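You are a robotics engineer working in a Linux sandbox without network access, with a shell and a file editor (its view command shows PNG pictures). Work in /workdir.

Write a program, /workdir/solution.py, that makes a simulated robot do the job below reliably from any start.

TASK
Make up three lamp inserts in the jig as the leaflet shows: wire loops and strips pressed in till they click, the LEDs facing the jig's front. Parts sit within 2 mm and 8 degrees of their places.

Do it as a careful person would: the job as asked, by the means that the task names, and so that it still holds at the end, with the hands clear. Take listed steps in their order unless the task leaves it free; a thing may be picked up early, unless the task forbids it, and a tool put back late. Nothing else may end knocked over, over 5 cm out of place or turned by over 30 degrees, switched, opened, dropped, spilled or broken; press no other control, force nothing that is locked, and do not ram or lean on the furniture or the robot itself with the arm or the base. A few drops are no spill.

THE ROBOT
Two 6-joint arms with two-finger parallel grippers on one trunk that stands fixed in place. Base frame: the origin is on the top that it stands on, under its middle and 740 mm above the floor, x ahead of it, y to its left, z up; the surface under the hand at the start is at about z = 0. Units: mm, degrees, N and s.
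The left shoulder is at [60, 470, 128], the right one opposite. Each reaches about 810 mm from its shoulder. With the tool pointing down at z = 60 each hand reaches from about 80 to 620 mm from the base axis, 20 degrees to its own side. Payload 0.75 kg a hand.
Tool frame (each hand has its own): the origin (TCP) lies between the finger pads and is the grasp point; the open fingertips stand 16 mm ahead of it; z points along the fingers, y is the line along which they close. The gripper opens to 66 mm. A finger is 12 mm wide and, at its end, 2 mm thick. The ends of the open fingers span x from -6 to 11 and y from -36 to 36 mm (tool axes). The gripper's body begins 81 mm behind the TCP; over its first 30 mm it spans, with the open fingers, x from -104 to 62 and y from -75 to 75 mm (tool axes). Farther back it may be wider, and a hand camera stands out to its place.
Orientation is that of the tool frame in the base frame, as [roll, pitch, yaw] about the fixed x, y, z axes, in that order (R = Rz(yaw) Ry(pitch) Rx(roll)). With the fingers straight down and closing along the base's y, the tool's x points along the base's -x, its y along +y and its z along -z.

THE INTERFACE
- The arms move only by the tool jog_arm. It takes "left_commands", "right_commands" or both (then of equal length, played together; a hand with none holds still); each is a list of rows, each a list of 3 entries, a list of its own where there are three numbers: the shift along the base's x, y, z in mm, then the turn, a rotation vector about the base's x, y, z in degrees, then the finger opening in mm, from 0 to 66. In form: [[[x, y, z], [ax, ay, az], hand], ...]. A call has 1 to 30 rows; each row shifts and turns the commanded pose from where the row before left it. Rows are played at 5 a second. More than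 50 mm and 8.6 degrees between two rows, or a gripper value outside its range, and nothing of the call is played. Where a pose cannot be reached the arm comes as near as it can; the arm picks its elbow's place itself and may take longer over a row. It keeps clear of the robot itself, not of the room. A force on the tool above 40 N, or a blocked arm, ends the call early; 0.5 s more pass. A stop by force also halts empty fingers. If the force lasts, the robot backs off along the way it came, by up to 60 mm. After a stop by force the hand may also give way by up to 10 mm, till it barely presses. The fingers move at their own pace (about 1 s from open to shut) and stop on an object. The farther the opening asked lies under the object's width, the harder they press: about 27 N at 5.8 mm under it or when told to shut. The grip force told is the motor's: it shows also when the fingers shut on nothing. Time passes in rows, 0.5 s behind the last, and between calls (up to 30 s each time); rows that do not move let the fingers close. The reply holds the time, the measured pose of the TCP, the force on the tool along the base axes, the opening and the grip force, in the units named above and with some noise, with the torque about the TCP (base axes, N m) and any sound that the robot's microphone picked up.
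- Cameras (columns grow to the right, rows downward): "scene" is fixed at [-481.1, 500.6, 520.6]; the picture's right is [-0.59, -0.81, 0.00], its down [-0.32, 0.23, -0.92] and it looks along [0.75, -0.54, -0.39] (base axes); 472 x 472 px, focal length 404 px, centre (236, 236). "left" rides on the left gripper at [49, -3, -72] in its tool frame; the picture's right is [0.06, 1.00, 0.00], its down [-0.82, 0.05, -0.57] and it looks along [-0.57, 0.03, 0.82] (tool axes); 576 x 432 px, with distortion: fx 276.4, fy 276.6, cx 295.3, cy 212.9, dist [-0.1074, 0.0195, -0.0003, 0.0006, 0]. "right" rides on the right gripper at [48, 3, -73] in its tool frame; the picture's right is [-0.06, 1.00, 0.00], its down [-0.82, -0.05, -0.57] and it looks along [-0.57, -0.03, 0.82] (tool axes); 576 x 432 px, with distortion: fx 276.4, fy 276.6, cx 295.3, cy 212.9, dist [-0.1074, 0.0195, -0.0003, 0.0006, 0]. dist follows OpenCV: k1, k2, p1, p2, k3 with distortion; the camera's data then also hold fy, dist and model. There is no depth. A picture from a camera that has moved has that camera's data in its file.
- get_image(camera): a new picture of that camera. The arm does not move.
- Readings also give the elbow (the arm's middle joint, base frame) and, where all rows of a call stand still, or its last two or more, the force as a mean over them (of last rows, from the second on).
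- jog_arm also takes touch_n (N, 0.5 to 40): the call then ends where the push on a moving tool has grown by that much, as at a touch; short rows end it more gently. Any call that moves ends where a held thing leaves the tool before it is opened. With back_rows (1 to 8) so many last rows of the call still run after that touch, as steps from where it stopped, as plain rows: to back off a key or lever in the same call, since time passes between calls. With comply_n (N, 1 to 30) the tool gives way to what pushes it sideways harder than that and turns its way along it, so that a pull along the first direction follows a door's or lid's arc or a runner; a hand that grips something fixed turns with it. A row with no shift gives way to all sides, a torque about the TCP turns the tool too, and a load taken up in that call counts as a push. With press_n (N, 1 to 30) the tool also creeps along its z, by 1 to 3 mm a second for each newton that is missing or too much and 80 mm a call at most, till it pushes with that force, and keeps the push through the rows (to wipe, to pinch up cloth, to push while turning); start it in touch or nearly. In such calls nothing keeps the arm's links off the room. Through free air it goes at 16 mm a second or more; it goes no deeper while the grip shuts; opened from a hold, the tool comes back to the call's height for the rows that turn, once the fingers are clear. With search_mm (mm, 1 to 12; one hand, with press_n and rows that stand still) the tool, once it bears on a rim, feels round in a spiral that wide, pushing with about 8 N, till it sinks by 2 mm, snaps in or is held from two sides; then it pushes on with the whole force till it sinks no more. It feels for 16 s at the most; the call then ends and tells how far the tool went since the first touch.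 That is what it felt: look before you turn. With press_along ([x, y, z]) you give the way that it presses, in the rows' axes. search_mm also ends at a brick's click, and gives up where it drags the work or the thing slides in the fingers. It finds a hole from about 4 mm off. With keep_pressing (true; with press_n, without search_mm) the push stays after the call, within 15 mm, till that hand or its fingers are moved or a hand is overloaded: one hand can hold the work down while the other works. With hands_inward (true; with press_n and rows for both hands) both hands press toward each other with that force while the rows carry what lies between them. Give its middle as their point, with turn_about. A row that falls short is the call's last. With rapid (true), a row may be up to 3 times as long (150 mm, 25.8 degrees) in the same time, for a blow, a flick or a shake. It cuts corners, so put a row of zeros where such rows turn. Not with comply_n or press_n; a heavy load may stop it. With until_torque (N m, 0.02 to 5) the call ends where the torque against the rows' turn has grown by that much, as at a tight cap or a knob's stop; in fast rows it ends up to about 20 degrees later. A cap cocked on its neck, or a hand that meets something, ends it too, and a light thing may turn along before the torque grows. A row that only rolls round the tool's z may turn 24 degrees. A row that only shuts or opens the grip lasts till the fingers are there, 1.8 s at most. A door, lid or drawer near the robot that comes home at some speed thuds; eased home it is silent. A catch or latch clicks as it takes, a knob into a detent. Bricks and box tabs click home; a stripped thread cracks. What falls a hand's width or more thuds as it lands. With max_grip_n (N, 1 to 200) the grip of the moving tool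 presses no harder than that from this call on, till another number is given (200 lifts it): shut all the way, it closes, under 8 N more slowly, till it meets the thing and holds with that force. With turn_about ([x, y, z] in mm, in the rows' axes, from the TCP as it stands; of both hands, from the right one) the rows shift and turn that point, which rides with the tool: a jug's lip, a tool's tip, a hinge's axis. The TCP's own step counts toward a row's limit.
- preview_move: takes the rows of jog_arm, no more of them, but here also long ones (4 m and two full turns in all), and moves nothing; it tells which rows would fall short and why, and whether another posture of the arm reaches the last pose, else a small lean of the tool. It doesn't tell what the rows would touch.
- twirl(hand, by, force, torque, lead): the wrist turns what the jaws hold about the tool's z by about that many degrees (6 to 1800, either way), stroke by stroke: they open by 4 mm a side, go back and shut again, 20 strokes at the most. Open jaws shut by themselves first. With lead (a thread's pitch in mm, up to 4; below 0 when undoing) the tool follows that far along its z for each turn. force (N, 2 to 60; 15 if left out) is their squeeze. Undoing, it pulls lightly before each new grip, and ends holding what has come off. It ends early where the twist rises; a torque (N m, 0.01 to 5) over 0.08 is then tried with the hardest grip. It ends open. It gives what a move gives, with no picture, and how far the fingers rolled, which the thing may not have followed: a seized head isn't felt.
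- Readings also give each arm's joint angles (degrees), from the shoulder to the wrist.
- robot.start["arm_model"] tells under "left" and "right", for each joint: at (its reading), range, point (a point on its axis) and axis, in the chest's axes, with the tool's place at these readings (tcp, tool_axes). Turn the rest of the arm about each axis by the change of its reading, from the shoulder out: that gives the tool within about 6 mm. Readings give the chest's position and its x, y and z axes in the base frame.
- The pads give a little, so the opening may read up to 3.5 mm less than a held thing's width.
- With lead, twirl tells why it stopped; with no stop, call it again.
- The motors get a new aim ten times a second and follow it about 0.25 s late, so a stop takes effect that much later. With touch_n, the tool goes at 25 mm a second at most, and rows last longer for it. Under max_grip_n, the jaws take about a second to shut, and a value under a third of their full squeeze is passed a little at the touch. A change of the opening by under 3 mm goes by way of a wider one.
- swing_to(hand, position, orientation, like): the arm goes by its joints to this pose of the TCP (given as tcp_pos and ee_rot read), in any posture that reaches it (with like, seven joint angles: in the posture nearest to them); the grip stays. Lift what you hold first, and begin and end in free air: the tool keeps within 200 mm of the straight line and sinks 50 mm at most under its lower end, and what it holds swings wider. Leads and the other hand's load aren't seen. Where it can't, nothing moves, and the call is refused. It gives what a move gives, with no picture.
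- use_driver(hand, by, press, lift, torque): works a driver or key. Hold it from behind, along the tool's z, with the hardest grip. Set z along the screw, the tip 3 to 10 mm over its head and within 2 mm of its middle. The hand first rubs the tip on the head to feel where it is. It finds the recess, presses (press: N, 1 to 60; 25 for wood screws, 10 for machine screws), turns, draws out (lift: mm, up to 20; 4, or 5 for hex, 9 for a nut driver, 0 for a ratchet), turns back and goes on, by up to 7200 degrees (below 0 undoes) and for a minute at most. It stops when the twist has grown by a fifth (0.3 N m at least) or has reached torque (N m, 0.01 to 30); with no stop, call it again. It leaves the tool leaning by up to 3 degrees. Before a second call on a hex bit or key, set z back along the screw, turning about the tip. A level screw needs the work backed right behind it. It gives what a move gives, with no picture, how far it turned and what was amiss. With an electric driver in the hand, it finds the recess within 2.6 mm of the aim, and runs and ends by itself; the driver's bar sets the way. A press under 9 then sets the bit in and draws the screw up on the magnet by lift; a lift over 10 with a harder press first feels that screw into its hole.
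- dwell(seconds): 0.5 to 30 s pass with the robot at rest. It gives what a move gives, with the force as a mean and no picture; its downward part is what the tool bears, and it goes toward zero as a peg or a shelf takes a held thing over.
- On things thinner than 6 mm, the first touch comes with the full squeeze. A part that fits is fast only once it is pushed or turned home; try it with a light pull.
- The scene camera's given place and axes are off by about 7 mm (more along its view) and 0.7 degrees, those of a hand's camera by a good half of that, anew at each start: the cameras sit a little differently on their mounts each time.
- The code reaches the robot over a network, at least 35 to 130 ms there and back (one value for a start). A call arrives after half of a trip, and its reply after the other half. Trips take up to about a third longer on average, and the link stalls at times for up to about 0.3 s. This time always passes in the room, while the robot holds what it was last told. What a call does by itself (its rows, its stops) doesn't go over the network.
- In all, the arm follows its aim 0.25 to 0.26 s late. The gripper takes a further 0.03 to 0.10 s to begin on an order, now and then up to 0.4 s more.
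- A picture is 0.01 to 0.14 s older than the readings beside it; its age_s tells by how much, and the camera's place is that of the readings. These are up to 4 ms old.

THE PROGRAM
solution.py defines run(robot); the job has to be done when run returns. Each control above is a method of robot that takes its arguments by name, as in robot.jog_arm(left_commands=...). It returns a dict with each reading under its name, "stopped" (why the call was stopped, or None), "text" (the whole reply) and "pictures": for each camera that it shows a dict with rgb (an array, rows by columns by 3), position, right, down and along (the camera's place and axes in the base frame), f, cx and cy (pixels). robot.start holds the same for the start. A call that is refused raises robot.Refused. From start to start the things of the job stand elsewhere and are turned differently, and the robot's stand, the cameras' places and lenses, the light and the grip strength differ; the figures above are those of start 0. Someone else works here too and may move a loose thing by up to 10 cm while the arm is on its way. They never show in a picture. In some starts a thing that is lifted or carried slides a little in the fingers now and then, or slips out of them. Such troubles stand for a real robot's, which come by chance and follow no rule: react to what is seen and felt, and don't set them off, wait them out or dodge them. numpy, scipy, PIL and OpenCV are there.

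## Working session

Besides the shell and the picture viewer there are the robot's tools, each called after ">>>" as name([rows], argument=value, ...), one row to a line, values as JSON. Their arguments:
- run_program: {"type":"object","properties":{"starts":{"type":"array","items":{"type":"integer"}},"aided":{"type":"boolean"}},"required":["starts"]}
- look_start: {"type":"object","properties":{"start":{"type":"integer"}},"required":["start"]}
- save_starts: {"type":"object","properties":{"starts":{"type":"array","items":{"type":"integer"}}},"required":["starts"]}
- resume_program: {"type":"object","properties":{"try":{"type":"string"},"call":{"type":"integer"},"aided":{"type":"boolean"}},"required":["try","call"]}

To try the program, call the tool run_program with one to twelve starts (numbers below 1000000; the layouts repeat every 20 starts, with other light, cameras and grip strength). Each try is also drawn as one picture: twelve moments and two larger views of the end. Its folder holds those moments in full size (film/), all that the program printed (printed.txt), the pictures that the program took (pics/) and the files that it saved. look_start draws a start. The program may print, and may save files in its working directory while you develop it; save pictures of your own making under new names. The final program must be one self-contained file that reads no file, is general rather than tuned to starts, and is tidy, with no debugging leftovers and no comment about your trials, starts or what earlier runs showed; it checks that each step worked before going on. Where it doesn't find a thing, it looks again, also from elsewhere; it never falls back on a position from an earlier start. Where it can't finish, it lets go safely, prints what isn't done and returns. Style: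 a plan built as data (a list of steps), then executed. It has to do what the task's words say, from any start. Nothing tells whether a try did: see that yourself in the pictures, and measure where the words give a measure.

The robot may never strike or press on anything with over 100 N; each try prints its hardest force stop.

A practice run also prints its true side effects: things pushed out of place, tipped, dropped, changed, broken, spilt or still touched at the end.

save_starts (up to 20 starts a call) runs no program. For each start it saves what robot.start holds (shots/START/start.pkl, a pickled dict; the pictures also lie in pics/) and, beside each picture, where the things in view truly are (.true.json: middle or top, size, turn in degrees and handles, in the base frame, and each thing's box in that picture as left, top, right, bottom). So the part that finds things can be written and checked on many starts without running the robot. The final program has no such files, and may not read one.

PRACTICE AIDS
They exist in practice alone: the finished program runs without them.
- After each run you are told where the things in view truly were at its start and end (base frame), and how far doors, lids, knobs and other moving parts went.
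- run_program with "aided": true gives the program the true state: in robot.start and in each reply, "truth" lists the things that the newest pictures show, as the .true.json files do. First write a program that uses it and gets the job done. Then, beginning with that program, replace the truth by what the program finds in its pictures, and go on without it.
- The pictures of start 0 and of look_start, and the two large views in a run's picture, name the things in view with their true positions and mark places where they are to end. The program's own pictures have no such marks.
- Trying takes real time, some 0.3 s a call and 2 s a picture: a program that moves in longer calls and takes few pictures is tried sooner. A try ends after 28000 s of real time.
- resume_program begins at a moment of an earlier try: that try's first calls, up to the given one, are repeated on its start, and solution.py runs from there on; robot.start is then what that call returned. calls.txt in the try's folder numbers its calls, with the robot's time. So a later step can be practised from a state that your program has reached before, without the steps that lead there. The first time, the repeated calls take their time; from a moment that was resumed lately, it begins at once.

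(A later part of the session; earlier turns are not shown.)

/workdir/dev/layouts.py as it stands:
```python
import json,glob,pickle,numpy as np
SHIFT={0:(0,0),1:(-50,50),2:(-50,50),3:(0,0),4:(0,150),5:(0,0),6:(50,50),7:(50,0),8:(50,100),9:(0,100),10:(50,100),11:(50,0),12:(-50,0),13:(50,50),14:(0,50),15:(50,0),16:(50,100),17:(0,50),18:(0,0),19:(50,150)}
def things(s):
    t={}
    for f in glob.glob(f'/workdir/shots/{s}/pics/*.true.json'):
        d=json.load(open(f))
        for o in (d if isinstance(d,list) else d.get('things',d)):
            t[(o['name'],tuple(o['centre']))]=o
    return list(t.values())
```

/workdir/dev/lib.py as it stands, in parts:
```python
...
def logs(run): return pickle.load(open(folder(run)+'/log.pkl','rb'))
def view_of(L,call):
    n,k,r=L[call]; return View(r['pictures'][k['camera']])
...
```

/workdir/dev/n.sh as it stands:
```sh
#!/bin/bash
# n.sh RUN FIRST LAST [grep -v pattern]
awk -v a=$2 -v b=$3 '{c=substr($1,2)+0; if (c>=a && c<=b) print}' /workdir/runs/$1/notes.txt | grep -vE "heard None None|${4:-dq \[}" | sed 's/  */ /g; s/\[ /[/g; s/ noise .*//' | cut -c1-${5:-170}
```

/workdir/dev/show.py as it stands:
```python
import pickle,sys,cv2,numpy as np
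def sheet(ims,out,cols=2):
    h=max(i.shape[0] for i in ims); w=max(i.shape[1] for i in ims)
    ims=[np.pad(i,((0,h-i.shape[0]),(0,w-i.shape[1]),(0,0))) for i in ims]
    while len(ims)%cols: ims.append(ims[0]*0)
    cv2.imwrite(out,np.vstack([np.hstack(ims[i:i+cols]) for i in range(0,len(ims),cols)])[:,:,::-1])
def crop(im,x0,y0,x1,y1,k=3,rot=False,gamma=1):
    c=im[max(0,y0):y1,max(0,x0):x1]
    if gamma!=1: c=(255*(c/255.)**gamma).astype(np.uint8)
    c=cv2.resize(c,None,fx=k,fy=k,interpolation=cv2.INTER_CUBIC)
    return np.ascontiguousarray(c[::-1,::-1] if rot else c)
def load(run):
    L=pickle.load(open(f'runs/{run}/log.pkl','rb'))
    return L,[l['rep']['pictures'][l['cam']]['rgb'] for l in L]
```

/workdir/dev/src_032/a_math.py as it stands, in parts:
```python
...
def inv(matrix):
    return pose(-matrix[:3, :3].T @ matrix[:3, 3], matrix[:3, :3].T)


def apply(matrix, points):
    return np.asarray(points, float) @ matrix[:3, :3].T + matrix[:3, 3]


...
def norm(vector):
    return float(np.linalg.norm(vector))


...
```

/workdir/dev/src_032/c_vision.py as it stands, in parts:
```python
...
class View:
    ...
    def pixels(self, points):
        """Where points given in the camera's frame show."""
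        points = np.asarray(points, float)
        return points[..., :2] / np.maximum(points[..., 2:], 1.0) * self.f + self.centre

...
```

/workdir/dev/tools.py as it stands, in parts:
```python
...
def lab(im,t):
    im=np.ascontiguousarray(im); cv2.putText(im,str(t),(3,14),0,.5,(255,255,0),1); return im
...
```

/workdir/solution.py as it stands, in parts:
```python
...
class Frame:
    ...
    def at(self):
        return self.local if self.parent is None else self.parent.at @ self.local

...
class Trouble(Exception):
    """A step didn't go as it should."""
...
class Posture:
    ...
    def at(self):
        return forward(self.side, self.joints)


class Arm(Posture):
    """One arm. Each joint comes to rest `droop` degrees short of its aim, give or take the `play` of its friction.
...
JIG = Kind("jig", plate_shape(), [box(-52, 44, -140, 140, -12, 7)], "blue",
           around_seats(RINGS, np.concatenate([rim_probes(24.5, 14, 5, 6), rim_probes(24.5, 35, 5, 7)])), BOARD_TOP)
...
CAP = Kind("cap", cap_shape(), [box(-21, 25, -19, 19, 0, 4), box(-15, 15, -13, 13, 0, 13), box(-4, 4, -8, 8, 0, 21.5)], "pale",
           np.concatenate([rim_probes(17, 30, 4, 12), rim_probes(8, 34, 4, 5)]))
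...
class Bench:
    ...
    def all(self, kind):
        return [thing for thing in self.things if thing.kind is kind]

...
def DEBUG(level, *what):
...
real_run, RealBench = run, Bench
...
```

```bash
cd /workdir && dev/n.sh 032_start77 75 90 "dq \[|step|settled" 170; python3 - <<'EOF'
import pickle
exec(open('/workdir/dev/lib.py').read())
L,M=logs('032_start77')
for c in range(80,86):
    n,k,r=L[c]; print(c,n,len(k.get('left_commands',[])),r.get('time_s'),r.get('left_tcp_pos'),r.get('left_ee_rot'),r.get('left_gripper_width'),r.get('left_finger_force'),r.get('heard'))
n,k,r=L[83]; p=np.array(L[82][2]['left_tcp_pos'])
for row in k['left_commands']: p=p+row[0]; print(p.round(),row[1],end=' | ')
print(); print(r['text'][:400])
EOF
dev/n.sh 021_start14 62 75 "dq \[|step|settled" 150
```

```text
[75] see ring True 0.79 inn [0.24 -0.32 -0.19 0.01 0.07 0.24] prior [0.51 0.63 0.62 0.25 0.27 0.3 ]
[75] see cap True 0.76 inn [0.33 0.13 0.57 0.46 0.34 -0.3 ] prior [0.44 0.46 0.68 1.02 1.03 2.02]
[75] seated False True [0.23 0.16 0.18 0.33 0.27 -0.28]
[75] == 3 cap in the middle ring wall 163
[75] chosen cap 2.65 left [87.75 340.76 -0. ] 6.36 2.16
[77] see cap True 0.75 inn [-0.07 -0.14 0.34 0.07 0.01 -1.62] prior [1.83 2.36 1.21 0.47 0.4 1.97]
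[77] front 0.03 0.05
[79] see cap True 0.72 inn [0.24 0.03 0.39 0.1 -0.36 -0.22] prior [0.32 0.57 0.66 0.29 0.27 0.53]
[79] front 0.04 0.09
[81] shut 5.30 32.60 [-0.51 0.71 -0.04 0.08 -0. 0.16]
[83] heard None stopped in row 15 (left hand): the held thing left the tool; the commanded pose is now the measured one
[83] TROUBLE the left arm was stopped: stopped in row 15 (left hand): the held thing left the tool; the commanded pose is now the measured one
[85] == 3 cap in the middle ring wall 182
[86] vantage 280.00 65.00 5.92 0.00 0.00 25.00 [30.] [-81.47 -22.25 121.37 0. 80.88 -6.47]
[88] see jig True 0.86 inn [-0.4 -1.65 -2.91 0.05 0.15 -0.12] prior [5.18 5.72 5.4 0.86 0.67 0.82]
[88] cap 0.82 0.87 [111.08 163.39 0.67] 80.26
[88] chosen cap 0.20 left [111.37 163.24 0. ] 25.50 0.04
[90] see cap True 0.83 inn [0.44 -0.77 0.87 -0.1 -0.18 0. ] prior [1.68 1.37 1.72 0.29 0.41 0.98]
[90] front 0.05 0.07
80 jog_arm 3 120.3 [91.1, 321.2, 26.8] [174.7, -28.6, 83.5] 20.2 0.1 None
81 jog_arm 1 121.3 [91.3, 321.3, 26.4] [174.7, -28.6, 83.4] 5.3 32.6 None
82 jog_arm 7 123.4 [91.4, 321.8, 56.8] [174.7, -28.6, 83.9] 5.1 32.6 None
83 jog_arm 27 127.2 [114.9, 166.6, 73.0] [-170.3, -9.6, 169.9] 0.0 25.2 None
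84 swing_to 0 128.0 [113.8, 167.0, 73.0] [-170.4, -9.9, 169.6] 0.0 25.2 None
85 swing_to 0 128.9 [113.8, 166.9, 73.1] [-170.3, -9.9, 169.6] 0.0 25.2 None
[ 90. 318.  56.] [-1.22, 0.0, 2.47] | [ 89. 310.  54.] [-2.37, -0.33, 5.0] | [ 87. 297.  53.] [-3.47, -0.38, 7.09] | [ 90. 283.  53.] [-3.46, -1.06, 7.03] | [ 93. 269.  54.] [-3.34, -0.9, 7.11] | [ 97. 255.  55.] [-3.25, -0.71, 7.17] | [ 97. 243.  56.] [-2.51, 0.69, 6.77] | [101. 229.  58.] [-2.81, 0.13, 7.06] | [107. 216.  62.] [-2.85, 0.08, 7.31] | [106. 204.  65.] [-1.76, 2.84, 7.16] | [106. 190.  68.] [-1.96, 2.78, 7.13] | [110. 179.  72.] [-1.65, 1.68, 7.47] | [116. 168.  74.] [-1.42, 1.08, 7.62] | [121. 162.  77.] [-0.46, 1.97, 7.65] | [131. 147.  78.] [-2.31, 0.59, 7.01] | [142. 133.  83.] [-1.94, 1.41, 7.49] | [152. 125.  85.] [-1.13, 2.07, 7.54] | [163. 117.  85.] [-1.3, 1.95, 7.55] | [175. 110.  86.] [-1.34, 2.06, 7.52] | [187. 103.  87.] [-1.44, 2.13, 7.44] | [198. 100.  86.] [-0.71, 2.9, 7.32] | [210.  95.  85.] [-1.1, 2.39, 7.41] | [218.  92.  86.] [-0.5, 3.06, 7.27] | [235.  92.  80.] [-0.5, 2.65, 7.43] | [251.  92.  76.] [-0.72, 2.59, 7.44] | [262.  92.  74.] [-0.7, 1.75, 5.21] | [267.  92.  72.] [-0.37, 0.88, 2.59] | 
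time_s: 127.2
left_tcp_pos: [114.9, 166.6, 73.0]
left_ee_rot: [-170.3, -9.6, 169.9]
left_ft_force: [1.6, -4.2, 0.2]
left_moment: [-0.08, 0.04, 0.11]
left_gripper_width: 0.0
left_finger_force: 25.2
left_joint angles: [71.3, -3.6, 0.0, 126.8, 16.2, 54.0, 52.7]
left_elbow: [73.0, 432.2, 430.9]
right_tcp_pos: [389.8, -281.8, 348.3]
right_ee_rot: [-164.1, -25.5, -3.8]
right_ft_force: [0.3, 0.1, 0.0]
ri
[63] see cap True 0.64 inn [-1.68 0.75 0.01 0.72 -0.22 -0.17] prior [3.92 5.15 4.2 1.02 0.78 2.43]
[65] see cap True 0.67 inn [-0.43 0.03 0.01 0.25 0.14 -0.09] prior [0.82 0.51 0.58 0.46 0.38 0.79]
[69] shut 14.30 20.70 [0.62 -0.18 0.09 -0.46 -0.27 -0.18]
[71] heard None stopped in row 8 (left hand): the held thing left the tool; the commanded pose is now the measured one
[71] TROUBLE the left arm was stopped: stopped in row 8 (left hand): the held thing left the tool; the commanded pose is now the measured one
[72] vantage 280.00 58.00 5.06 20.00 0.00 12.00 [30.] [-8.12 13.77 82.8 -2.62 63.59 7.64]
[74] see jig False 0.00 inn [0. 0. 0. 0. 0. 0.] prior [7.35 7.06 5.81 0.84 0.9 0.86]
[74] cap 0.71 0.83 [669.61 370.58 2.96] 150.27
[74] chosen cap 5.02 left [668.14 370.53 0. ] 25.50 3.24
```

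```bash
cd /workdir && cat > dev/pinch.py <<'EOF'
import re,sys,glob,numpy as np
np.set_printoptions(precision=1,suppress=True,linewidth=200)
A={}
for f in sorted(sum((glob.glob(f'/workdir/runs/{r}*/notes.txt') for r in sys.argv[1:]),[])):
    step=None; rows={}
    for l in open(f):
        if '] == ' in l: step=int(l.split()[2])
        m=re.search(r'^\[(\d+)\] doubt.*pinch \[(.*)\]',l)
        if m: rows.setdefault(step,[]).append((int(m[1]),np.array(m[2].split(),float)))
    for s,v in rows.items():
        kind='cap' if s<4 else 'loop' if s<10 else 'strip'
        p=v[min(1,len(v)-1)][1]; A.setdefault(kind,[]).append(p)
        if np.hypot(p[0],p[2])>2.2 or abs(p[4])>4: print(f.split('/')[-2],s,kind,[(c,q[[0,2,4]]) for c,q in v[:3]])
for k,v in A.items(): print(k,len(v),np.mean(v,0),np.std(v,0))
EOF
python3 dev/pinch.py 032 029_start4[234689] 029_start5[19] | sed 's/array//g' | cut -c1-200
```

```text
029_start42 11 strip [(349, ([-2.2, -0.7, -0.2])), (353, ([-3. , -0.7,  0.1]))]
029_start43 11 strip [(297, ([-2.9,  0.1, -1.2])), (301, ([-2.5, -0. , -1.1]))]
029_start43 12 strip [(327, ([-1.7,  0.3, -1.2])), (331, ([-2.7,  0.4, -0.9]))]
029_start44 9 loop [(236, ([ 0.5, -3.3, -1.5])), (240, ([ 0.8, -3. , -2. ]))]
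029_start44 10 strip [(264, ([-3. ,  0.3,  0.1])), (269, ([-2.7, -0.3,  0.4]))]
029_start44 11 strip [(294, ([-3. ,  0.5, -1.2])), (298, ([-2.3,  0.6, -1.1]))]
029_start46 3 cap [(72, ([ 0.3, -0.6, -0. ])), (75, ([ 0.4,  4.2, -0.9]))]
029_start46 4 loop [(103, ([ 2.6, -0.9,  0.4])), (107, ([ 1.8, -1.8, -0.7]))]
029_start46 12 strip [(353, ([-2.3,  0.3, -1.1])), (357, ([-2.7,  0.7, -1.3]))]
029_start48 5 loop [(162, ([ 0.9,  0.3, -0.1])), (167, ([ 1.8, -1.4,  0.5]))]
029_start48 7 loop [(224, ([ 0.4, -2. , -1.7])), (228, ([ 0.7, -2.3, -1.9]))]
029_start48 8 loop [(251, ([ 0.4, -3. ,  0.5])), (256, ([ 0.7, -3.6,  1. ]))]
029_start48 10 strip [(319, ([-2.9, -1.5,  0.5])), (324, ([-2.9, -1.2,  0.5]))]
029_start48 12 strip [(382, ([-2.5,  0. , -1.1])), (386, ([-2.2,  0.1, -0.7]))]
029_start49 1 cap [(31, ([0.4, 3.5, 0.9])), (34, ([0.3, 4. , 1.1]))]
029_start51 3 cap [(91, ([-0.3,  3. , -0.2])), (95, ([-0.5,  3.4, -0.3]))]
029_start51 6 loop [(175, ([ 1.2, -2. , -0.8])), (180, ([ 1.3, -2.1, -0.8]))]
029_start59 12 strip [(360, ([-1.6,  0.4, -1.5])), (364, ([-2.8,  0.7, -1.4]))]
032_start50 4 loop [(111, ([ 0.1, -1.9, -0.7])), (117, ([ 0.4, -2.3, -1.1]))]
032_start50 12 strip [(354, ([-2.4, -0.5, -1.2])), (358, ([-2.2, -0.4, -1.6]))]
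032_start52 10 strip [(286, ([-0.5,  0.9, -0.8])), (288, ([-2.5,  0.9, -0.9])), (293, ([-2.6,  0.7, -1.1]))]
032_start62 4 loop [(118, ([-0.3, -2.2,  0.4])), (122, ([-0.1, -2.9,  0.5]))]
032_start65 1 cap [(33, ([ 0.5,  3. , -0.5])), (36, ([ 0.4,  3.3, -0.5]))]
032_start77 2 cap [(59, ([0.9, 4.3, 0.1])), (64, ([0.8, 4.7, 0.1]))]
cap 60 [-0.1 -0.   0.2 -0.1 -0.  -0.1] [0.6 0.  1.3 0.2 0.7 0.2]
loop 120 [ 0.3  0.  -0.9 -0.1  0.1  0.1] [0.5 0.  0.7 0.1 0.7 0.1]
strip 60 [-1.4  0.   0.2  0.  -0.7 -0.2] [1.1 0.  0.6 0.2 0.6 0.2]
```

```bash
cd /workdir && cat dev/exp.sh; cat > dev/drop.py <<'EOF'
def experiment(robot):
    chance = np.random.default_rng(int(abs(robot.start['left_tcp_pos'][0] * 1000 + robot.start['right_tcp_pos'][1] * 77)))
    send, state = Arm.send, dict(drops=0, step=None)
    def dropping(self, aims):
        held = BENCH.held(self) if 'BENCH' in globals() else None
        done = sum(c.home for c in BENCH.all(CAP)) if held else 0
        if held and held.kind is CAP and len(aims) > 9 and state['drops'] <= done:
            state['drops'] += 1
            k = int(len(aims) * chance.uniform(*SPAN))
            send(self, aims[:max(k, 1)])
            DEBUG(0, 'DROP from', held.at[:3, 3], 'tilt', np.degrees(np.arccos(held.at[2, 2])), 'jig', BENCH.all(JIG)[0].at[:2, 3])
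            for o in (self.grasp.width + 14, 0):
                self.opening = o
                with contextlib.suppress(Trouble): send(self, [self.aim])
            raise Trouble('dropped for practice')
        send(self, aims)
    Arm.send = dropping
    real_run(robot)
SPAN = (0.25, 1.0)
LAST = 4
EOF
dev/exp.sh drop.py 0; tail -3 solution.py
```

```text
#!/bin/bash
cd /workdir; { cat src/*.py; echo; echo "LAST, LOUD, RESUME = 99, ${2:-0}, '${3}'"; cat dev/harness.py dev/$1; } > solution.py; python3 -m py_compile solution.py
    real_run(robot)
SPAN = (0.25, 1.0)
LAST = 4
```

```bash
cd /workdir && echo "Fit.tries = 2" >> dev/drop.py && dev/exp.sh drop.py 0
```

```text
(no output)
```

>>> run_program(starts=[80,81,83,84,86,88,89,91])

```text
start 80: the program ran to its end; ended at 626 s after 286 calls; force stops 0; side effects: none; picture: runs/033_start80/film.png
truly, at the start (base frame, mm): switch cap middle [193.0, 202.0, 11.0], turned -19.0 degrees; switch cap middle [97.0, 8.0, 11.0], turned 22.0 degrees; switch cap middle [232.0, 391.0, 11.0], turned -173.0 degrees; wire loop middle [239.0, -229.0, 24.0], turned -90.0 degrees; wire loop middle [239.0, -274.0, 24.0], turned -90.0 degrees; light strip middle [367.0, 348.0, 156.0], turned 180.0 degrees; wire loop middle [239.0, -319.0, 24.0], turned -90.0 degrees; wire loop middle [291.0, -229.0, 24.0], turned -90.0 degrees; light strip middle [367.0, 290.0, 156.0], turned -180.0 degrees; wire loop middle [291.0, -274.0, 24.0], turned -90.0 degrees; wire loop middle [291.0, -321.0, 24.0], turned -90.0 degrees; light strip middle [367.0, 232.0, 156.0], turned -180.0 degrees; led stick middle [357.0, -532.0, 44.0], turned -90.0 degrees; battery middle [313.0, -532.0, 35.0], turned -90.0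 degrees; led stick middle [357.0, -580.0, 44.0], turned -90.0 degrees; battery middle [313.0, -580.0, 35.0], turned -90.0 degrees
truly, at the end (base frame, mm): switch cap middle [267.0, -91.0, 26.0], turned -167.0 degrees; switch cap middle [266.0, 0.0, 23.0], turned -178.0 degrees; switch cap middle [267.0, 90.0, 23.0], turned 180.0 degrees; wire loop middle [239.0, -229.0, 24.0], turned -90.0 degrees; wire loop middle [239.0, -274.0, 24.0], turned -90.0 degrees; light strip middle [367.0, 348.0, 156.0], turned 180.0 degrees; wire loop middle [239.0, -319.0, 24.0], turned -90.0 degrees; wire loop middle [291.0, -229.0, 24.0], turned -90.0 degrees; light strip middle [367.0, 290.0, 156.0], turned -180.0 degrees; wire loop middle [291.0, -274.0, 24.0], turned -90.0 degrees; wire loop middle [291.0, -321.0, 24.0], turned -90.0 degrees; light strip middle [367.0, 232.0, 156.0], turned -180.0 degrees; insert leaflet middle [498.0, -73.0, 133.0], turned -74.0 degrees
[29] DROP from [ 261.16 -108.12   51.91] tilt 1.90 jig [264.8   -1.45]
cap in the right ring: dropped for practice
cap in the right ring: something is in the left hand's way
[213] DROP from [286.06   1.14  44.15] tilt 1.88 jig [263.19  -2.64]
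cap in the middle ring: dropped for practice
calls 286 pics 105 wall 817 cpu 119

start 81: the program ran to its end; ended at 221 s after 116 calls; force stops 0; side effects: none; picture: runs/033_start81/film.png
truly, at the start (base frame, mm): switch cap middle [329.0, 74.0, 11.0], turned -2.0 degrees; switch cap middle [93.0, -14.0, 11.0], turned 83.0 degrees; switch cap middle [230.0, 325.0, 11.0], turned 64.0 degrees; wire loop middle [189.0, -179.0, 24.0], turned -90.0 degrees; wire loop middle [189.0, -224.0, 24.0], turned -90.0 degrees; light strip middle [317.0, 398.0, 156.0], turned 180.0 degrees; wire loop middle [189.0, -269.0, 24.0], turned -90.0 degrees; wire loop middle [241.0, -179.0, 24.0], turned -90.0 degrees; light strip middle [313.0, 336.0, 156.0], turned 180.0 degrees; wire loop middle [241.0, -224.0, 24.0], turned -90.0 degrees; wire loop middle [241.0, -271.0, 24.0], turned -90.0 degrees; light strip middle [317.0, 282.0, 156.0], turned 180.0 degrees; insert leaflet middle [485.0, -47.0, 133.0], turned -94.0 degrees; led stick middle [307.0, -482.0, 44.0], turned -90.0 degrees; led stick middle [307.0, -530.0, 44.0], turned -90.0 degrees; battery middle [263.0, -482.0, 35.0], turned -90.0 degrees
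truly, at the end (base frame, mm): switch cap middle [217.0, -40.0, 23.0], turned -180.0 degrees; switch cap middle [202.0, 107.0, 24.0], turned 129.0 degrees; switch cap middle [217.0, 50.0, 23.0], turned -179.0 degrees; wire loop middle [189.0, -179.0, 24.0], turned -90.0 degrees; wire loop middle [189.0, -224.0, 24.0], turned -90.0 degrees; light strip middle [317.0, 398.0, 156.0], turned 180.0 degrees; wire loop middle [189.0, -269.0, 24.0], turned -90.0 degrees; wire loop middle [241.0, -179.0, 24.0], turned -90.0 degrees; light strip middle [313.0, 336.0, 156.0], turned 180.0 degrees; wire loop middle [241.0, -224.0, 24.0], turned -90.0 degrees; wire loop middle [241.0, -271.0, 24.0], turned -90.0 degrees; light strip middle [317.0, 282.0, 156.0], turned 180.0 degrees; insert leaflet middle [485.0, -47.0, 133.0], turned -94.0 degrees; led stick middle [307.0, -482.0, 44.0], turned -90.0 degrees; battery middle [263.0, -482.0, 35.0], turned -90.0 degrees; led stick middle [307.0, -530.0, 44.0], turned -90.0 degrees
[28] DROP from [283.71 -43.63  70.7 ] tilt 8.53 jig [221.83  54.87]
cap in the right ring: dropped for practice
[69] DROP from [190.72  90.53  75.07] tilt 4.53 jig [221.45  54.38]
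cap in the left ring: dropped for practice
cap in the left ring: the cap isn't seen where it was
cap in the middle ring: the cap isn't seen where it was
calls 116 pics 34 wall 328 cpu 39

start 83: the program ran to its end; ended at 142 s after 91 calls; force stops 0; side effects: none; picture: runs/033_start83/film.png
truly, at the start (base frame, mm): switch cap middle [165.0, 75.0, 11.0], turned -120.0 degrees; switch cap middle [156.0, 170.0, 11.0], turned 171.0 degrees; switch cap middle [182.0, 258.0, 11.0], turned -70.0 degrees; wire loop middle [239.0, -229.0, 24.0], turned -90.0 degrees; wire loop middle [239.0, -274.0, 24.0], turned -90.0 degrees; light strip middle [367.0, 348.0, 156.0], turned 180.0 degrees; wire loop middle [239.0, -319.0, 24.0], turned -90.0 degrees; wire loop middle [291.0, -229.0, 24.0], turned -90.0 degrees; light strip middle [367.0, 290.0, 156.0], turned -180.0 degrees; wire loop middle [291.0, -274.0, 24.0], turned -90.0 degrees; wire loop middle [291.0, -321.0, 24.0], turned -90.0 degrees; light strip middle [367.0, 232.0, 156.0], turned -180.0 degrees; led stick middle [357.0, -532.0, 44.0], turned -90.0 degrees; battery middle [313.0, -532.0, 35.0], turned -90.0 degrees; led stick middle [357.0, -580.0, 44.0], turned -90.0 degrees; white knob middle [220.0, -510.0, 8.0], turned -90.0 degrees
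truly, at the end (base frame, mm): switch cap middle [72.0, 62.0, 11.0], turned -107.0 degrees; switch cap middle [267.0, 0.0, 23.0], turned -179.0 degrees; switch cap middle [267.0, 90.0, 23.0], turned -179.0 degrees; wire loop middle [239.0, -229.0, 24.0], turned -90.0 degrees; wire loop middle [239.0, -274.0, 24.0], turned -90.0 degrees; light strip middle [367.0, 348.0, 156.0], turned 180.0 degrees; wire loop middle [239.0, -319.0, 24.0], turned -90.0 degrees; wire loop middle [291.0, -229.0, 24.0], turned -90.0 degrees; light strip middle [367.0, 290.0, 156.0], turned -180.0 degrees; wire loop middle [291.0, -274.0, 24.0], turned -90.0 degrees; wire loop middle [291.0, -321.0, 24.0], turned -90.0 degrees; light strip middle [367.0, 232.0, 156.0], turned -180.0 degrees; insert leaflet middle [462.0, -135.0, 133.0], turned -82.0 degrees; led stick middle [357.0, -532.0, 44.0], turned -90.0 degrees; battery middle [313.0, -532.0, 35.0], turned -90.0 degrees; led stick middle [357.0, -580.0, 44.0], turned -90.0 degrees
cap in the right ring: the cap isn't seen where it was
[31] DROP from [177.9  111.39  70.08] tilt 3.96 jig [269.13   1.69]
cap in the right ring: dropped for practice
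calls 91 pics 22 wall 234 cpu 25

start 84: the program ran to its end; ended at 267 s after 128 calls; force stops 0; side effects: none; picture: runs/033_start84/film.png
truly, at the start (base frame, mm): switch cap middle [346.0, 219.0, 11.0], turned 146.0 degrees; switch cap middle [241.0, 549.0, 11.0], turned 97.0 degrees; switch cap middle [140.0, 122.0, 11.0], turned -55.0 degrees; wire loop middle [239.0, -79.0, 24.0], turned -90.0 degrees; wire loop middle [239.0, -124.0, 24.0], turned -90.0 degrees; light strip middle [367.0, 498.0, 156.0], turned 180.0 degrees; wire loop middle [239.0, -169.0, 24.0], turned -90.0 degrees; wire loop middle [291.0, -79.0, 24.0], turned -90.0 degrees; light strip middle [367.0, 440.0, 156.0], turned 180.0 degrees; wire loop middle [291.0, -124.0, 24.0], turned -90.0 degrees; wire loop middle [291.0, -171.0, 24.0], turned -90.0 degrees; light strip middle [367.0, 382.0, 156.0], turned 180.0 degrees; insert leaflet middle [518.0, 5.0, 133.0], turned -98.0 degrees; led stick middle [357.0, -382.0, 44.0], turned -90.0 degrees; battery middle [313.0, -382.0, 35.0], turned -90.0 degrees; white knob middle [220.0, -360.0, 8.0], turned -90.0 degrees
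truly, at the end (base frame, mm): switch cap middle [266.0, 240.0, 23.0], turned -180.0 degrees; switch cap middle [512.0, 441.0, 9.0], turned -152.0 degrees; switch cap middle [267.0, 60.0, 23.0], turned -179.0 degrees; wire loop middle [239.0, -79.0, 24.0], turned -90.0 degrees; wire loop middle [239.0, -124.0, 24.0], turned -90.0 degrees; light strip middle [367.0, 498.0, 156.0], turned 180.0 degrees; wire loop middle [239.0, -169.0, 24.0], turned -90.0 degrees; wire loop middle [291.0, -79.0, 24.0], turned -90.0 degrees; light strip middle [367.0, 440.0, 156.0], turned 180.0 degrees; wire loop middle [291.0, -124.0, 24.0], turned -90.0 degrees; wire loop middle [291.0, -171.0, 24.0], turned -90.0 degrees; light strip middle [367.0, 382.0, 156.0], turned 180.0 degrees; insert leaflet middle [518.0, 5.0, 133.0], turned -98.0 degrees; battery middle [313.0, -382.0, 35.0], turned -90.0 degrees; led stick middle [357.0, -382.0, 44.0], turned -90.0 degrees
[29] DROP from [184.57 107.05  46.39] tilt 2.45 jig [270.84 148.38]
cap in the right ring: dropped for practice
cap in the left ring: the cap isn't seen where it was
[90] DROP from [393.33 485.39 359.37] tilt 47.12 jig [269.89 148.77]
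cap in the middle ring: dropped for practice
cap in the middle ring: no cap is found
calls 128 pics 41 wall 388 cpu 57

start 86: the program ran to its end; ended at 188 s after 103 calls; force stops 0; side effects: none; picture: runs/033_start86/film.png
truly, at the start (base frame, mm): switch cap middle [337.0, 358.0, 11.0], turned -159.0 degrees; wire loop middle [289.0, -179.0, 24.0], turned -90.0 degrees; wire loop middle [289.0, -224.0, 24.0], turned -90.0 degrees; light strip middle [417.0, 398.0, 156.0], turned 180.0 degrees; wire loop middle [289.0, -269.0, 24.0], turned -90.0 degrees; wire loop middle [341.0, -179.0, 24.0], turned -90.0 degrees; light strip middle [417.0, 340.0, 156.0], turned 180.0 degrees; wire loop middle [341.0, -224.0, 24.0], turned -90.0 degrees; wire loop middle [341.0, -271.0, 24.0], turned -90.0 degrees; light strip middle [417.0, 282.0, 156.0], turned 180.0 degrees; insert leaflet middle [553.0, 23.0, 133.0], turned -79.0 degrees; led stick middle [407.0, -482.0, 44.0], turned -90.0 degrees; battery middle [363.0, -482.0, 35.0], turned -90.0 degrees; led stick middle [407.0, -530.0, 44.0], turned -90.0 degrees; battery middle [363.0, -530.0, 35.0], turned -90.0 degrees; white knob middle [270.0, -460.0, 8.0], turned -90.0 degrees
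truly, at the end (base frame, mm): switch cap middle [317.0, -40.0, 23.0], turned -179.0 degrees; switch cap middle [317.0, 140.0, 23.0], turned 179.0 degrees; switch cap middle [320.0, 9.0, 26.0], turned -167.0 degrees; wire loop middle [289.0, -179.0, 24.0], turned -90.0 degrees; wire loop middle [289.0, -224.0, 24.0], turned -90.0 degrees; light strip middle [417.0, 398.0, 156.0], turned 180.0 degrees; wire loop middle [289.0, -269.0, 24.0], turned -90.0 degrees; wire loop middle [341.0, -179.0, 24.0], turned -90.0 degrees; light strip middle [417.0, 340.0, 156.0], turned 180.0 degrees; wire loop middle [341.0, -224.0, 24.0], turned -90.0 degrees; wire loop middle [341.0, -271.0, 24.0], turned -90.0 degrees; light strip middle [417.0, 282.0, 156.0], turned 180.0 degrees; insert leaflet middle [553.0, 23.0, 133.0], turned -79.0 degrees; led stick middle [407.0, -482.0, 44.0], turned -90.0 degrees; battery middle [363.0, -482.0, 35.0], turned -90.0 degrees; led stick middle [407.0, -530.0, 44.0], turned -90.0 degrees
[28] DROP from [355.37 104.94 204.58] tilt 11.39 jig [315.01  52.1 ]
cap in the right ring: dropped for practice
cap in the middle ring: the cap's tab is on its other side
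[101] DROP from [325.65  15.78  47.03] tilt 3.69 jig [315.63  51.54]
cap in the middle ring: dropped for practice
calls 103 pics 27 wall 288 cpu 30

start 88: the program ran to its end; ended at 338 s after 136 calls; force stops 0; side effects: none; picture: runs/033_start88/film.png
truly, at the start (base frame, mm): switch cap middle [179.0, 67.0, 11.0], turned -101.0 degrees; switch cap middle [553.0, 399.0, 11.0], turned -70.0 degrees; switch cap middle [169.0, 142.0, 11.0], turned -160.0 degrees; wire loop middle [289.0, -129.0, 24.0], turned -90.0 degrees; wire loop middle [289.0, -174.0, 24.0], turned -90.0 degrees; light strip middle [417.0, 448.0, 156.0], turned 180.0 degrees; wire loop middle [289.0, -219.0, 24.0], turned -90.0 degrees; wire loop middle [341.0, -129.0, 24.0], turned -90.0 degrees; light strip middle [417.0, 390.0, 156.0], turned 180.0 degrees; wire loop middle [341.0, -174.0, 24.0], turned -90.0 degrees; wire loop middle [341.0, -221.0, 24.0], turned -90.0 degrees; light strip middle [417.0, 332.0, 156.0], turned 180.0 degrees; battery middle [363.0, -432.0, 35.0], turned -90.0 degrees; led stick middle [407.0, -432.0, 44.0], turned -90.0 degrees; insert leaflet middle [562.0, 72.0, 133.0], turned -92.0 degrees; white knob middle [270.0, -410.0, 8.0], turned -90.0 degrees
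truly, at the end (base frame, mm): switch cap middle [317.0, 9.0, 23.0], turned -179.0 degrees; switch cap middle [308.0, 100.0, 22.0], turned -61.0 degrees; switch cap middle [321.0, -54.0, 18.0], turned -140.0 degrees; wire loop middle [289.0, -129.0, 24.0], turned -90.0 degrees; wire loop middle [289.0, -174.0, 24.0], turned -90.0 degrees; light strip middle [417.0, 448.0, 156.0], turned 180.0 degrees; wire loop middle [289.0, -219.0, 24.0], turned -90.0 degrees; light strip middle [417.0, 390.0, 156.0], turned 180.0 degrees; wire loop middle [341.0, -174.0, 24.0], turned -90.0 degrees; wire loop middle [341.0, -221.0, 24.0], turned -90.0 degrees; light strip middle [417.0, 332.0, 156.0], turned 180.0 degrees; insert leaflet middle [562.0, 72.0, 133.0], turned -92.0 degrees; led stick middle [407.0, -432.0, 44.0], turned -90.0 degrees; battery middle [363.0, -432.0, 35.0], turned -90.0 degrees
[27] DROP from [315.55 -26.78  72.61] tilt 7.02 jig [321.44 100.58]
cap in the right ring: dropped for practice
cap in the left ring: the cap isn't seen where it was
cap in the left ring: the cap isn't seen where it was
[115] DROP from [334.56 105.46  89.61] tilt 9.51 jig [321.5  100.58]
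cap in the middle ring: dropped for practice
cap in the middle ring: the cap isn't seen where it was
calls 136 pics 49 wall 470 cpu 75

start 89: the program ran to its end; ended at 399 s after 180 calls; force stops 0; side effects: none; picture: runs/033_start89/film.png
truly, at the start (base frame, mm): switch cap middle [148.0, 154.0, 11.0], turned 15.0 degrees; switch cap middle [468.0, 431.0, 11.0], turned -90.0 degrees; switch cap middle [190.0, 415.0, 11.0], turned 179.0 degrees; wire loop middle [239.0, -174.0, 24.0], turned -90.0 degrees; light strip middle [367.0, 448.0, 156.0], turned 180.0 degrees; wire loop middle [291.0, -129.0, 24.0], turned -90.0 degrees; light strip middle [367.0, 390.0, 156.0], turned 180.0 degrees; wire loop middle [291.0, -174.0, 24.0], turned -90.0 degrees; wire loop middle [291.0, -221.0, 24.0], turned -90.0 degrees; light strip middle [367.0, 332.0, 156.0], turned 180.0 degrees; insert leaflet middle [546.0, 138.0, 133.0], turned -90.0 degrees; led stick middle [357.0, -432.0, 44.0], turned -90.0 degrees; battery middle [313.0, -432.0, 35.0], turned -90.0 degrees; led stick middle [357.0, -480.0, 44.0], turned -90.0 degrees; battery middle [313.0, -480.0, 35.0], turned -90.0 degrees; led stick middle [357.0, -528.0, 44.0], turned -90.0 degrees
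truly, at the end (base frame, mm): switch cap middle [267.0, 9.0, 23.0], turned -179.0 degrees; switch cap middle [87.0, -1.0, 9.0], turned -99.0 degrees; switch cap middle [267.0, 189.0, 23.0], turned -179.0 degrees; wire loop middle [239.0, -129.0, 24.0], turned -90.0 degrees; wire loop middle [239.0, -174.0, 24.0], turned -90.0 degrees; light strip middle [367.0, 448.0, 156.0], turned 180.0 degrees; wire loop middle [239.0, -219.0, 24.0], turned -90.0 degrees; wire loop middle [291.0, -129.0, 24.0], turned -90.0 degrees; light strip middle [367.0, 390.0, 156.0], turned 180.0 degrees; wire loop middle [291.0, -174.0, 24.0], turned -90.0 degrees; wire loop middle [291.0, -221.0, 24.0], turned -90.0 degrees; light strip middle [367.0, 332.0, 156.0], turned 180.0 degrees; led stick middle [357.0, -432.0, 44.0], turned -90.0 degrees; battery middle [313.0, -432.0, 35.0], turned -90.0 degrees; led stick middle [357.0, -480.0, 44.0], turned -90.0 degrees; battery middle [313.0, -480.0, 35.0], turned -90.0 degrees
[31] DROP from [191.59  86.96  58.29] tilt 5.71 jig [270.62 102.94]
cap in the right ring: dropped for practice
[67] DROP from [490.89 220.59 243.7 ] tilt 34.44 jig [270.7 103. ]
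cap in the left ring: dropped for practice
cap in the middle ring: no cap is found
cap in the middle ring: the cap's tab is on its other side
calls 180 pics 63 wall 572 cpu 79

start 91: the program ran to its end; ended at 291 s after 125 calls; force stops 0; side effects: none; picture: runs/033_start91/film.png
truly, at the start (base frame, mm): switch cap middle [564.0, 252.0, 11.0], turned 65.0 degrees; switch cap middle [415.0, 70.0, 11.0], turned 17.0 degrees; switch cap middle [183.0, -50.0, 11.0], turned 122.0 degrees; wire loop middle [289.0, -229.0, 24.0], turned -90.0 degrees; wire loop middle [289.0, -274.0, 24.0], turned -90.0 degrees; light strip middle [417.0, 348.0, 156.0], turned 180.0 degrees; wire loop middle [289.0, -319.0, 24.0], turned -90.0 degrees; wire loop middle [341.0, -229.0, 24.0], turned -90.0 degrees; light strip middle [417.0, 290.0, 156.0], turned 180.0 degrees; wire loop middle [341.0, -274.0, 24.0], turned -90.0 degrees; wire loop middle [341.0, -321.0, 24.0], turned -90.0 degrees; light strip middle [414.0, 232.0, 156.0], turned 180.0 degrees; insert leaflet middle [585.0, -99.0, 133.0], turned -86.0 degrees; led stick middle [407.0, -532.0, 44.0], turned -90.0 degrees; battery middle [363.0, -532.0, 35.0], turned -90.0 degrees; white knob middle [270.0, -510.0, 8.0], turned -90.0 degrees
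truly, at the end (base frame, mm): switch cap middle [316.0, -90.0, 23.0], turned 180.0 degrees; switch cap middle [254.0, -105.0, 18.0], turned -100.0 degrees; wire loop middle [289.0, -229.0, 24.0], turned -90.0 degrees; wire loop middle [289.0, -274.0, 24.0], turned -90.0 degrees; light strip middle [417.0, 348.0, 156.0], turned 180.0 degrees; wire loop middle [289.0, -319.0, 24.0], turned -90.0 degrees; wire loop middle [341.0, -229.0, 24.0], turned -90.0 degrees; light strip middle [417.0, 290.0, 156.0], turned 180.0 degrees; wire loop middle [341.0, -274.0, 24.0], turned -90.0 degrees; wire loop middle [341.0, -321.0, 24.0], turned -90.0 degrees; light strip middle [414.0, 232.0, 156.0], turned 180.0 degrees; insert leaflet middle [585.0, -99.0, 133.0], turned -86.0 degrees; led stick middle [407.0, -532.0, 44.0], turned -90.0 degrees; battery middle [363.0, -532.0, 35.0], turned -90.0 degrees; white knob middle [270.0, -510.0, 8.0], turned -90.0 degrees; led stick middle [407.0, -580.0, 44.0], turned -90.0 degrees
[32] DROP from [281.71 -96.49  49.23] tilt 4.18 jig [315.73   3.15]
cap in the right ring: dropped for practice
[99] DROP from [574.36 172.31 357.74] tilt 13.88 jig [315.28   2.81]
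cap in the left ring: dropped for practice
cap in the left ring: the cap isn't seen where it was
cap in the middle ring: no hand can take the cap there
cap in the middle ring: the cap isn't seen where it was
calls 125 pics 35 wall 431 cpu 72
```

```bash
cd /workdir && cat > /tmp/f.py <<'EOF'
exec(open('/workdir/dev/lib.py').read())
cases=[('033_start84',90,(512,441,9)),('033_start89',67,(87,-1,9)),('033_start88',27,(321,-54,18)),('033_start91',32,(254,-105,18)),('033_start80',29,(267,-91,26)),('033_start81',69,(202,107,24))]
ims=[]
for run,first,p in cases:
    L,M=logs(run); c=[]
    for k,(n,kw,r) in L.items():
        if n=='get_image' and k>first:
            v=view_of(L,k); q=apply(inv(v.read),p); px=v.pixels(q)
            if q[2]>30 and (px>70).all() and (px<v.size-70).all() and px[1]<330: c.append((norm(q),k,v,px))
    for d,k,v,px in sorted(c,key=lambda e:e[0])[:3]:
        h=int(50*v.f/d); x,y=px.astype(int); im=(np.clip(v.image[max(y-h,0):y+h,max(x-h,0):x+h],0,1)**2*255).astype(np.uint8)
        ims.append(lab(cv2.resize(im,(200,200),interpolation=cv2.INTER_CUBIC),f'{run[-2:]} {k} {d:.0f}'))
sheet(ims,'/workdir/view/a.png',6)
EOF
python3 /tmp/f.py; for s in 81 83 84 88 91; do echo "-- $s"; grep -E "DROP|TROUBLE|chosen| cap [0-9]" runs/033_start$s/notes.txt | awk 'substr($1,2)+0>18' | cut -c1-95 | awk '!/ cap 0\.[0-9]+ (0\.[0-5]|-)/' | head -14; done
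```

```text
-- 81
[28] DROP from [283.71 -43.63  70.7 ] tilt 8.53 jig [221.83  54.87]
[30] TROUBLE dropped for practice
[33] cap 0.79 0.78 [296.71 -63.23   0.51] -90.72
[33] chosen cap 0.29 right [296.81 -63.09   0.  ] 6.36 0.24
[56] chosen cap 0.68 left [ 95.69 -13.28   0.  ] 6.36 0.56
[69] DROP from [190.72  90.53  75.07] tilt 4.53 jig [221.45  54.38]
[71] TROUBLE dropped for practice
[75] cap 0.37 0.81 [445.45 450.43  -2.08] -90.57
[75] chosen cap 0.68 left [442.97 447.46  -0.  ] 6.36 0.56
[77] TROUBLE the cap isn't seen where it was
[91] cap 0.40 0.73 [362.11 312.81  -4.46] 118.46
[91] chosen cap 0.84 left [227.88 326.3   -0.  ] 25.50 0.36
[93] TROUBLE the cap isn't seen where it was
[95] cap 0.84 0.80 [215.36 407.79   1.16] 57.84
-- 83
[20] TROUBLE the cap isn't seen where it was
[23] cap 0.60 0.79 [73.89 65.97  1.63] 74.20
[23] chosen cap 0.68 left [157.84 171.12  -0.  ] 6.36 0.56
[31] DROP from [177.9  111.39  70.08] tilt 3.96 jig [269.13   1.69]
[33] TROUBLE dropped for practice
[35] cap 0.85 0.83 [175.   107.85   0.04] 171.68
[35] chosen cap 0.27 left [180.72 261.38  -0.  ] 6.36 0.24
[58] chosen cap 0.20 left [175.03 108.08   0.  ] 25.50 0.04
-- 84
[29] DROP from [184.57 107.05  46.39] tilt 2.45 jig [270.84 148.38]
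[31] TROUBLE dropped for practice
[34] cap 0.81 0.77 [182.43  85.6    1.24] 10.73
[34] chosen cap 0.29 left [182.54  85.05   0.01] 6.36 0.24
[56] chosen cap 0.29 left [350.08 215.92  -0.  ] 6.36 0.24
[58] TROUBLE the cap isn't seen where it was
[60] cap 0.69 0.77 [411.21 256.03   1.37] 142.95
[60] chosen cap 0.27 left [411.71 255.85   0.01] 6.36 0.24
[81] chosen cap 0.20 left [244.27 545.04   0.  ] 25.50 0.04
[90] DROP from [393.33 485.39 359.37] tilt 47.12 jig [269.89 148.77]
[92] TROUBLE dropped for practice
[98] cap 0.68 0.65 [517.71 442.03  -0.62] -148.96
[102] cap 0.98 0.62 [516.34 435.92  -0.9 ] -164.33
[120] cap 1.00 0.67 [516.89 437.18   1.11] 165.43
-- 88
[27] DROP from [315.55 -26.78  72.61] tilt 7.02 jig [321.44 100.58]
[29] TROUBLE dropped for practice
[32] cap 0.95 0.62 [326.39 -46.94  -0.09] -139.72
[48] cap 0.63 0.61 [324.68 -56.91   1.2 ] -128.70
[50] cap 0.44 0.66 [518.03 440.     0.91] 90.57
[58] cap 0.54 0.72 [336.03 -51.28   3.14] -20.70
[58] chosen cap 0.27 left [182.02  69.08   0.  ] 6.36 0.24
[80] chosen cap 8.34 left [336.91 -49.2    0.  ] 6.36 0.56
[82] TROUBLE the cap isn't seen where it was
[85] cap 0.87 0.64 [325.72 -47.25  -0.24] -139.97
[99] cap 0.61 0.65 [324.18 -56.46   0.95] 45.38
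[101] cap 0.42 0.71 [495.23 441.6   -4.56] -104.09
[101] chosen cap 3.26 left [493.31 441.72  -0.  ] 15.18 3.00
[103] TROUBLE the cap isn't seen where it was
-- 91
[32] DROP from [281.71 -96.49  49.23] tilt 4.18 jig [315.73   3.15]
[34] TROUBLE dropped for practice
[57] cap 0.38 0.79 [450.12 328.23  -4.59] 71.25
[57] chosen cap 4.69 right [408.81  73.14   0.  ] 15.18 3.00
[82] chosen cap 4.58 left [558.85 254.92   0.  ] 15.18 3.96
[99] DROP from [574.36 172.31 357.74] tilt 13.88 jig [315.28   2.81]
[101] TROUBLE dropped for practice
[104] cap 0.71 0.85 [567.43 168.24   0.02] 126.57
[104] chosen cap 9.62 left [447.68 328.66  -0.  ] 15.18 3.96
[106] TROUBLE the cap isn't seen where it was
[120] cap 0.41 0.71 [439.95 237.59   1.94] 90.03
[120] chosen cap inf left [566.39 167.92   0.  ] 6.36 5.04
[120] TROUBLE no hand can take the cap there
[124] TROUBLE the cap isn't seen where it was
```

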